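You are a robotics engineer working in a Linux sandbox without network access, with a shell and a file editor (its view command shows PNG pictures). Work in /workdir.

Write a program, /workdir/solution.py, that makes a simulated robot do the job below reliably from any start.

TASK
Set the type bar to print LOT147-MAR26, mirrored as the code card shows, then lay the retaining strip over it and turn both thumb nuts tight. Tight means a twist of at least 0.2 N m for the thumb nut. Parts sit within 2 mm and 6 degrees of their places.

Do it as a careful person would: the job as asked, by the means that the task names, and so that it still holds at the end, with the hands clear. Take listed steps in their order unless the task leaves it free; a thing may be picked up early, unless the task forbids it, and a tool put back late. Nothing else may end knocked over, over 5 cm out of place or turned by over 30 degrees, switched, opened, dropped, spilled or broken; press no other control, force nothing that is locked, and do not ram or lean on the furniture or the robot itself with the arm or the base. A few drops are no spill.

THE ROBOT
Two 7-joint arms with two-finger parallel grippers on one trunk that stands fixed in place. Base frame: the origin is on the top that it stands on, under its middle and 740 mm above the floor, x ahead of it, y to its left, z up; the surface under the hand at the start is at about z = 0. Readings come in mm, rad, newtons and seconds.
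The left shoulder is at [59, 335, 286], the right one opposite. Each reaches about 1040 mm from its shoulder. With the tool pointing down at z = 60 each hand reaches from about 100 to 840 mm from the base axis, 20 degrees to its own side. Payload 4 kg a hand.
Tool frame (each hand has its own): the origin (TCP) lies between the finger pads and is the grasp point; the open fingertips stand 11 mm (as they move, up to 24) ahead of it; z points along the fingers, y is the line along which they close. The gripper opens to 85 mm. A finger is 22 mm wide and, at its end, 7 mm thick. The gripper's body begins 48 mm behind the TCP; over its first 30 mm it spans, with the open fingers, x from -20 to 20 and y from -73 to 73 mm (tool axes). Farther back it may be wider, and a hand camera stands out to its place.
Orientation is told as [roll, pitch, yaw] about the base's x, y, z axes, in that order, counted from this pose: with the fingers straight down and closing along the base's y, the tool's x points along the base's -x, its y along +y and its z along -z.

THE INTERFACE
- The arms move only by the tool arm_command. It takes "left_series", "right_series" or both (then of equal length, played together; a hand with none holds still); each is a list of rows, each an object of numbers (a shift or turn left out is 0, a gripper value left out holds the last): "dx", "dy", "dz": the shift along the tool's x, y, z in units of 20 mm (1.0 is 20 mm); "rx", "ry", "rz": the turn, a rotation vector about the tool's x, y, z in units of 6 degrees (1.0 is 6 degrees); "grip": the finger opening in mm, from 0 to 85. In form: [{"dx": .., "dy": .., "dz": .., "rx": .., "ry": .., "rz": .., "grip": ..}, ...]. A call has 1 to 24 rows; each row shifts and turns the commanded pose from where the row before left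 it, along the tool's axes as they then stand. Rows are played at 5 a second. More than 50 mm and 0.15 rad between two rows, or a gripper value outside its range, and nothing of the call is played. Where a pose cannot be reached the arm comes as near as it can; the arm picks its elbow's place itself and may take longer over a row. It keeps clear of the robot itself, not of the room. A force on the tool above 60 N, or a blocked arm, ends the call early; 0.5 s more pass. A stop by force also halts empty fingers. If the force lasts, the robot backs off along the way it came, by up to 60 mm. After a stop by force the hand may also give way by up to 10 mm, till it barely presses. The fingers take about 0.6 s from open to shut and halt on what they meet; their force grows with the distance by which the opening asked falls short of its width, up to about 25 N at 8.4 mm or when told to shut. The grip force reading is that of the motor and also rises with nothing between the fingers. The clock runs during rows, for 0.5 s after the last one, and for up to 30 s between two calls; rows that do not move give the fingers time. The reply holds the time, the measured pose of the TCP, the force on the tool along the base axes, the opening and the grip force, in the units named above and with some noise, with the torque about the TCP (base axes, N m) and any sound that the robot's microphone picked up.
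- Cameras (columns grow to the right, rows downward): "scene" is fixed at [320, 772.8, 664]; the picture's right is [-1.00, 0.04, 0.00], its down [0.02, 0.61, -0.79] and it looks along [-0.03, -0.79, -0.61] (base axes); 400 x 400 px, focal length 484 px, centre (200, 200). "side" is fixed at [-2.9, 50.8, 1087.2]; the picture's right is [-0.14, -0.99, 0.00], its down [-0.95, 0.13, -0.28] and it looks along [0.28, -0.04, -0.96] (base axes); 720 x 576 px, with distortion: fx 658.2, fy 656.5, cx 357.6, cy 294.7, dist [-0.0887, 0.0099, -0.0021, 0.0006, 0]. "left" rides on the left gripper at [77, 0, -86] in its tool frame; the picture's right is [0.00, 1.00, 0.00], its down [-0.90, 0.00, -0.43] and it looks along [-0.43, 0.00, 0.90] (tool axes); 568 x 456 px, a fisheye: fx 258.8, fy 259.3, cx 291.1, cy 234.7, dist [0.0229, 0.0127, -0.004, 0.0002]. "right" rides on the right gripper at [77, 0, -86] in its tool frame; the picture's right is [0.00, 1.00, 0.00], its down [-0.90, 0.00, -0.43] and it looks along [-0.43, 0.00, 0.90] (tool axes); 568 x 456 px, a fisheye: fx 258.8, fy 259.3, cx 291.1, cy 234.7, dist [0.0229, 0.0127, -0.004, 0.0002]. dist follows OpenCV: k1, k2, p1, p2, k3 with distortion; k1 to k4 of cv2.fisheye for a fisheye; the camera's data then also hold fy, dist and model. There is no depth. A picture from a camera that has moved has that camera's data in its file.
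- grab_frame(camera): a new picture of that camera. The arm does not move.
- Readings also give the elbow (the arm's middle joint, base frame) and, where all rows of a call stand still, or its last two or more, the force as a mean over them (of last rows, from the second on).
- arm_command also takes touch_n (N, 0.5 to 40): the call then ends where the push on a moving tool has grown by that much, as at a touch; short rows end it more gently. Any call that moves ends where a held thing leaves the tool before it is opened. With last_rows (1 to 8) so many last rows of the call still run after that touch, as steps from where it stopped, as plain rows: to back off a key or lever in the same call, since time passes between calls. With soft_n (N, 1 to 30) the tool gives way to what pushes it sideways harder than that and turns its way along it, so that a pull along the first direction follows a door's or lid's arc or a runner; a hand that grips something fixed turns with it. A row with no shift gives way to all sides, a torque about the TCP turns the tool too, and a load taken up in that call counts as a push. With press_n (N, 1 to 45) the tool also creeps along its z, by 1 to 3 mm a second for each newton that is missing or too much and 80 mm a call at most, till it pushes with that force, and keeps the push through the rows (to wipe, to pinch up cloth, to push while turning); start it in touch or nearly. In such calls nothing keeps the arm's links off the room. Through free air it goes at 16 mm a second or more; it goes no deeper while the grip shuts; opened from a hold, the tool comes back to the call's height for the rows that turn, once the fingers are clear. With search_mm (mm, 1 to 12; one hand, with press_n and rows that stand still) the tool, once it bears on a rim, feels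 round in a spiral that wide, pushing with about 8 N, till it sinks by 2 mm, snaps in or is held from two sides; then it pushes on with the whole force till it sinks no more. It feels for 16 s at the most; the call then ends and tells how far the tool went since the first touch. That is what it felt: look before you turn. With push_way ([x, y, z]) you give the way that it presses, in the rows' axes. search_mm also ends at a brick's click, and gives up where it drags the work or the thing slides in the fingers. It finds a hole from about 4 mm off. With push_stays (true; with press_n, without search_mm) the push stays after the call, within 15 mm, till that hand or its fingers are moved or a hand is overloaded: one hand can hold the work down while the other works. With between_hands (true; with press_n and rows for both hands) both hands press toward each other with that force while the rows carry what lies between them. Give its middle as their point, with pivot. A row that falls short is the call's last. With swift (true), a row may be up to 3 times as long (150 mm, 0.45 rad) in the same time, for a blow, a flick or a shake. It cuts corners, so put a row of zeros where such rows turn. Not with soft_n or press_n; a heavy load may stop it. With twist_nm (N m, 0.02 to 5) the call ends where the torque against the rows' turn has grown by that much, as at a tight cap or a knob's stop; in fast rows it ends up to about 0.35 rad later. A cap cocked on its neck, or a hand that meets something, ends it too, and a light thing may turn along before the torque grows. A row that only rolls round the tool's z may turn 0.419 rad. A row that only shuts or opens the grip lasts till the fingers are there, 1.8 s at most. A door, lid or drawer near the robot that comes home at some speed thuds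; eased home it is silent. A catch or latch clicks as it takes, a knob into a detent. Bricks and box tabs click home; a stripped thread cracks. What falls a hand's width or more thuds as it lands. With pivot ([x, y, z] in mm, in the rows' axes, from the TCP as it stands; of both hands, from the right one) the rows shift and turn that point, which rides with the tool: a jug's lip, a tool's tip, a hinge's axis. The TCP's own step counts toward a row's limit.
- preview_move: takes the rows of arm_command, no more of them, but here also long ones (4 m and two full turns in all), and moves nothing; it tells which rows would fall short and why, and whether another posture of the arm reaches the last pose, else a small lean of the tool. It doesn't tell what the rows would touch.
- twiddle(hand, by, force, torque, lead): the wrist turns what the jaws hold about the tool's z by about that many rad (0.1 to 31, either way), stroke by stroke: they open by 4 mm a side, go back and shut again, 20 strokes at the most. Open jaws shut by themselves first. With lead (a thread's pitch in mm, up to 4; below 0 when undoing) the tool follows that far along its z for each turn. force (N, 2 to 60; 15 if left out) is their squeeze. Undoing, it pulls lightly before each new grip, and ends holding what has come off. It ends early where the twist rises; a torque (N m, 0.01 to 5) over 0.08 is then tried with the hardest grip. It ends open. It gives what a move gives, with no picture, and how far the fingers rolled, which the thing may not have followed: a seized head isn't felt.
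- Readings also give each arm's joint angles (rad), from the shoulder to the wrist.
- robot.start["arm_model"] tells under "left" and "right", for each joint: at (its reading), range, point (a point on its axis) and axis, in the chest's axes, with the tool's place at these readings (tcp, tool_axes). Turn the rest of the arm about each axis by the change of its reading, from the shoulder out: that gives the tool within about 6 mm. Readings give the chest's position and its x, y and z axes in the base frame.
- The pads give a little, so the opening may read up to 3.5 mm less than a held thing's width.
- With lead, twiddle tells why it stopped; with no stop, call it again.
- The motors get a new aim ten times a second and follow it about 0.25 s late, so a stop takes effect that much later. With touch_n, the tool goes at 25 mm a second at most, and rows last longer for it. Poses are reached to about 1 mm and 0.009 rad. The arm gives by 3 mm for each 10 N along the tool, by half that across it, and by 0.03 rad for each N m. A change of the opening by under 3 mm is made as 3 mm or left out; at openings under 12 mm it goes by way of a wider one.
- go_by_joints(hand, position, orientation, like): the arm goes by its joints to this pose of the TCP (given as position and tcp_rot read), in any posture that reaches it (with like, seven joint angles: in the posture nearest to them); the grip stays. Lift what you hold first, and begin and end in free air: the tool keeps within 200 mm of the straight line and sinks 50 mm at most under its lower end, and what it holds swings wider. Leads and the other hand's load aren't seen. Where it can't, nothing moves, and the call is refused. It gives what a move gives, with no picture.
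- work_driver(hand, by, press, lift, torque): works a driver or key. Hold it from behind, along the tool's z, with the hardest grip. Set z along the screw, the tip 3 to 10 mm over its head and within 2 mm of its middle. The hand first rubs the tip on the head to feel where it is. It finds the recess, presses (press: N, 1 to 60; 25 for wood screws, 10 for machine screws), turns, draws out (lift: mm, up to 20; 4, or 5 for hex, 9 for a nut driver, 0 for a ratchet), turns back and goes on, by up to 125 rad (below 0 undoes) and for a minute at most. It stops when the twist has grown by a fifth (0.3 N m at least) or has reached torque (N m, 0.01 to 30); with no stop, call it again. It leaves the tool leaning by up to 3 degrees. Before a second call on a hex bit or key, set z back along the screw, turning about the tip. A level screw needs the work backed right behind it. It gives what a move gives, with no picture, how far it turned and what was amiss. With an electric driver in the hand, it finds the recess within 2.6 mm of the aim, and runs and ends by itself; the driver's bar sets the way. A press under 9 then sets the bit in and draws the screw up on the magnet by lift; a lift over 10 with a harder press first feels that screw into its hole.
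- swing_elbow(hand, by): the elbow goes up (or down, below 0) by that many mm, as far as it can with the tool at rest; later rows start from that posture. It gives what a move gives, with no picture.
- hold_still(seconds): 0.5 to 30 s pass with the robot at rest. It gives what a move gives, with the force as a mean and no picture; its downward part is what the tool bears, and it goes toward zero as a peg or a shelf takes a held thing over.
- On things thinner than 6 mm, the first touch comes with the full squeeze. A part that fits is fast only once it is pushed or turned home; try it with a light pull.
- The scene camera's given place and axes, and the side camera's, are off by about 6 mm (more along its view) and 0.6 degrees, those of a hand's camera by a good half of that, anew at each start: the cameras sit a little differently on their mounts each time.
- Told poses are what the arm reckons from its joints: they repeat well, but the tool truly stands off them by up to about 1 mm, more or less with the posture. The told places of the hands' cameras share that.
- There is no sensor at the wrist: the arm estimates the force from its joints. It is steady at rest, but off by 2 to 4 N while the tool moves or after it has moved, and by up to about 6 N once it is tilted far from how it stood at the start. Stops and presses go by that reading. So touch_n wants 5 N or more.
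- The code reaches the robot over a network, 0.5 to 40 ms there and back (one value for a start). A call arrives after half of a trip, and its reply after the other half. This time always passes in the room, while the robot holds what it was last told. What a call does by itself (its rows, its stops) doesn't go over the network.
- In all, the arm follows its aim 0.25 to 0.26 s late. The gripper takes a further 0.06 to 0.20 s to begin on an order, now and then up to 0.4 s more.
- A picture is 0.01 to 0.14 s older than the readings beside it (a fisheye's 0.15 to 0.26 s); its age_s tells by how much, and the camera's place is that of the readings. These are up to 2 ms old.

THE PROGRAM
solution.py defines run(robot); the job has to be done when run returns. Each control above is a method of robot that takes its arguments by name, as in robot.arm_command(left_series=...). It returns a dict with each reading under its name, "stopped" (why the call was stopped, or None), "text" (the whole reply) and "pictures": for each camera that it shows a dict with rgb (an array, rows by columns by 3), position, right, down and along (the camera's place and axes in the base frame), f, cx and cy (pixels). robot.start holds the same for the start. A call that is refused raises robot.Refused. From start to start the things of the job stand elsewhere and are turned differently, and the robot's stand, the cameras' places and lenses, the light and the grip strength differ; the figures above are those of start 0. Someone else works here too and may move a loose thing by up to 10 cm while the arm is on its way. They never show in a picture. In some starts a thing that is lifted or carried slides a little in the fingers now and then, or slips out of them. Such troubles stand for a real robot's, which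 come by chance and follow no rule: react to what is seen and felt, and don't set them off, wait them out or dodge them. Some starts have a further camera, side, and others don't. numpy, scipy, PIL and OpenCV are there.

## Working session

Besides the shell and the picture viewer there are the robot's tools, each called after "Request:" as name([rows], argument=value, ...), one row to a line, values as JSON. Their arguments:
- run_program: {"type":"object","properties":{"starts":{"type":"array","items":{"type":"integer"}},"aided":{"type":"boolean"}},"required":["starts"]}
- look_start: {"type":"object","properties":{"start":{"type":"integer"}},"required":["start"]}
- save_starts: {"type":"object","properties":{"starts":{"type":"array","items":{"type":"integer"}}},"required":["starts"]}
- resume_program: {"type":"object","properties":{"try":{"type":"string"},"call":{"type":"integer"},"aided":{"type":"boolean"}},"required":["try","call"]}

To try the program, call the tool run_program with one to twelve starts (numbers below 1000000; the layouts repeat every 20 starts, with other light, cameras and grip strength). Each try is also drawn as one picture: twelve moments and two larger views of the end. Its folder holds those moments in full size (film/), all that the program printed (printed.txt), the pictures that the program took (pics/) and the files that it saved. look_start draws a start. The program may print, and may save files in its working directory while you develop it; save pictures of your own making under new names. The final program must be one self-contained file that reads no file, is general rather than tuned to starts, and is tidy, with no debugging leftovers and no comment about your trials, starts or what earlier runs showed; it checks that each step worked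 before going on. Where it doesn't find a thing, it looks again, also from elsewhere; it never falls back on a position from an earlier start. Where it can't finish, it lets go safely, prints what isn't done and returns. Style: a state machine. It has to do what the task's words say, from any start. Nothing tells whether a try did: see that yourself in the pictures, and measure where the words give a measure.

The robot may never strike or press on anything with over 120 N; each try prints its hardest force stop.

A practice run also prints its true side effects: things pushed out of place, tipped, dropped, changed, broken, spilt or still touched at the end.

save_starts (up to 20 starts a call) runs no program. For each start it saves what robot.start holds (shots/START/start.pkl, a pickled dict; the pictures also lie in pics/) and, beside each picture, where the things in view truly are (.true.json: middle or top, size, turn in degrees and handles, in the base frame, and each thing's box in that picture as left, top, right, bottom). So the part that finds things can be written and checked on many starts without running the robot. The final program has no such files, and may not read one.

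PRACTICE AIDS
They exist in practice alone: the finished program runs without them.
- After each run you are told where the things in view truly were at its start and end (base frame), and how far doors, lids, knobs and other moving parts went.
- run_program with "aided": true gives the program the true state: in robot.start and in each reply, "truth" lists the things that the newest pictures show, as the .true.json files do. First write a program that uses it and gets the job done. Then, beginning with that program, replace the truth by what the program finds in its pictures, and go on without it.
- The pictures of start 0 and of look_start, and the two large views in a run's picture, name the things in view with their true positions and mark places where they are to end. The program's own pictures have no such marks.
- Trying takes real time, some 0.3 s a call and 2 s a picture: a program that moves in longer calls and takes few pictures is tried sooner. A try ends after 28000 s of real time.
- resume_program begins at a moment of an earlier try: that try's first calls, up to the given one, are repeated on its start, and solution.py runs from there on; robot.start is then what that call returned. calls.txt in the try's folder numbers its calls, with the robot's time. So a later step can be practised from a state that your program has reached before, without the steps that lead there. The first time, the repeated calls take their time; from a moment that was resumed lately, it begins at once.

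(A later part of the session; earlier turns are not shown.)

View /workdir/runs/054_start332/film.png

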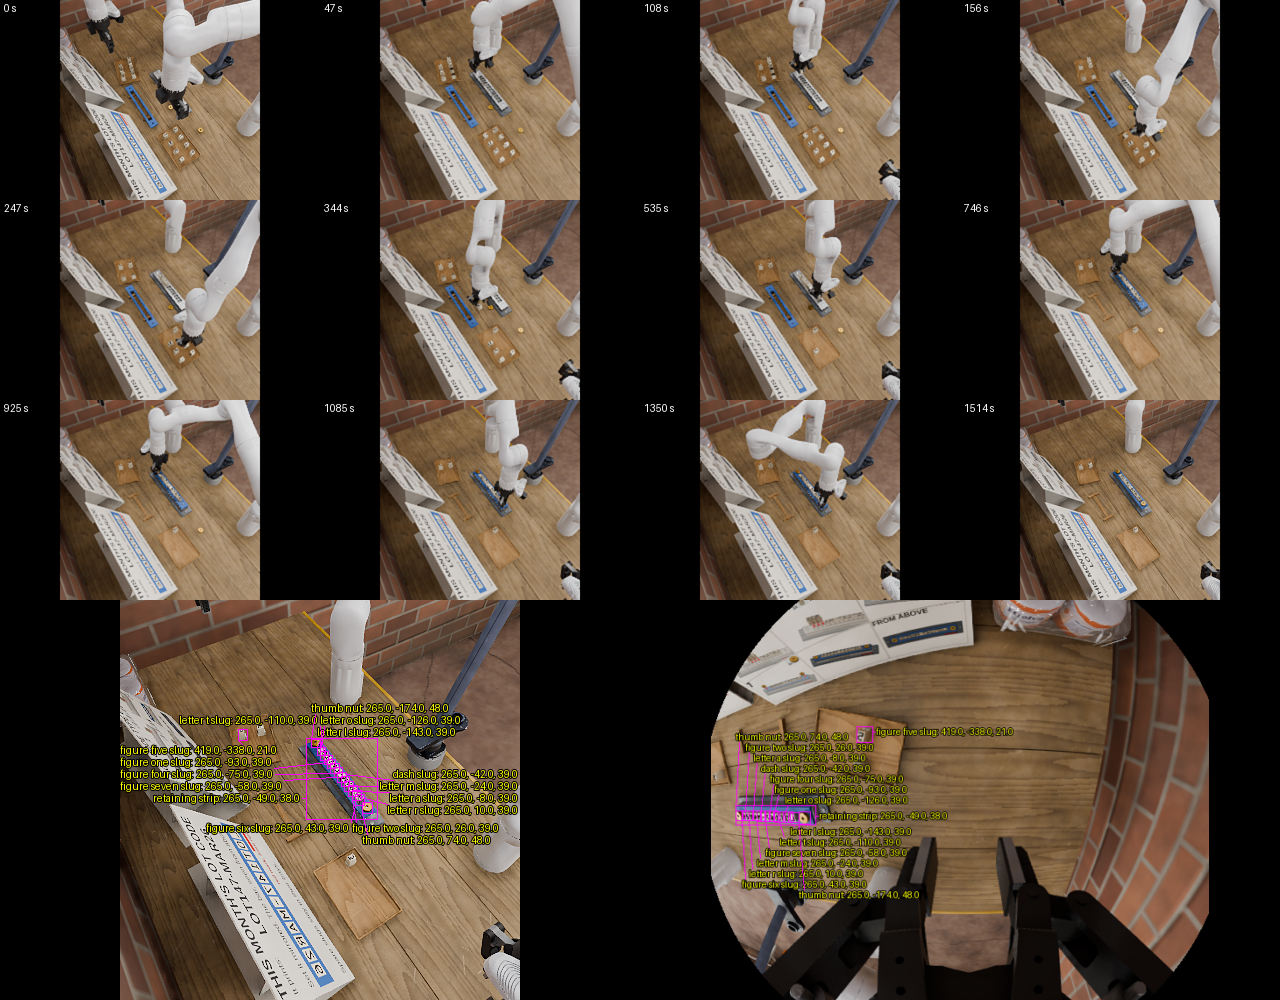

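```bash
cd /workdir; cmp solution.py runs/054_start332/solution.py && cmp solution.py final_v3.py && echo "same as run"; grep -n "open(\|pickle\|imwrite\|truth\|debug\|TODO\|start [0-9]" solution.py; python -m pyflakes solution.py 2>&1 | head; grep -n -i "left the tool" -B3 -A14 runs/054_start332/calls.txt | cut -c1-170 | head -40; head -5 runs/054_start332/calls.txt | cut -c1-200; ls runs/054_start332/film
```

```text
same as run
python3.13: No module named pyflakes
1 5.5 s arm_command
2 10.8 s arm_command
3 14.4 s arm_command
4 14.4 s grab_frame
5 17.1 s arm_command
00_0s.png
01_47s.png
02_108s.png
03_156s.png
04_247s.png
05_344s.png
06_535s.png
07_746s.png
08_925s.png
09_1085s.png
10_1350s.png
11_1514s.png
```

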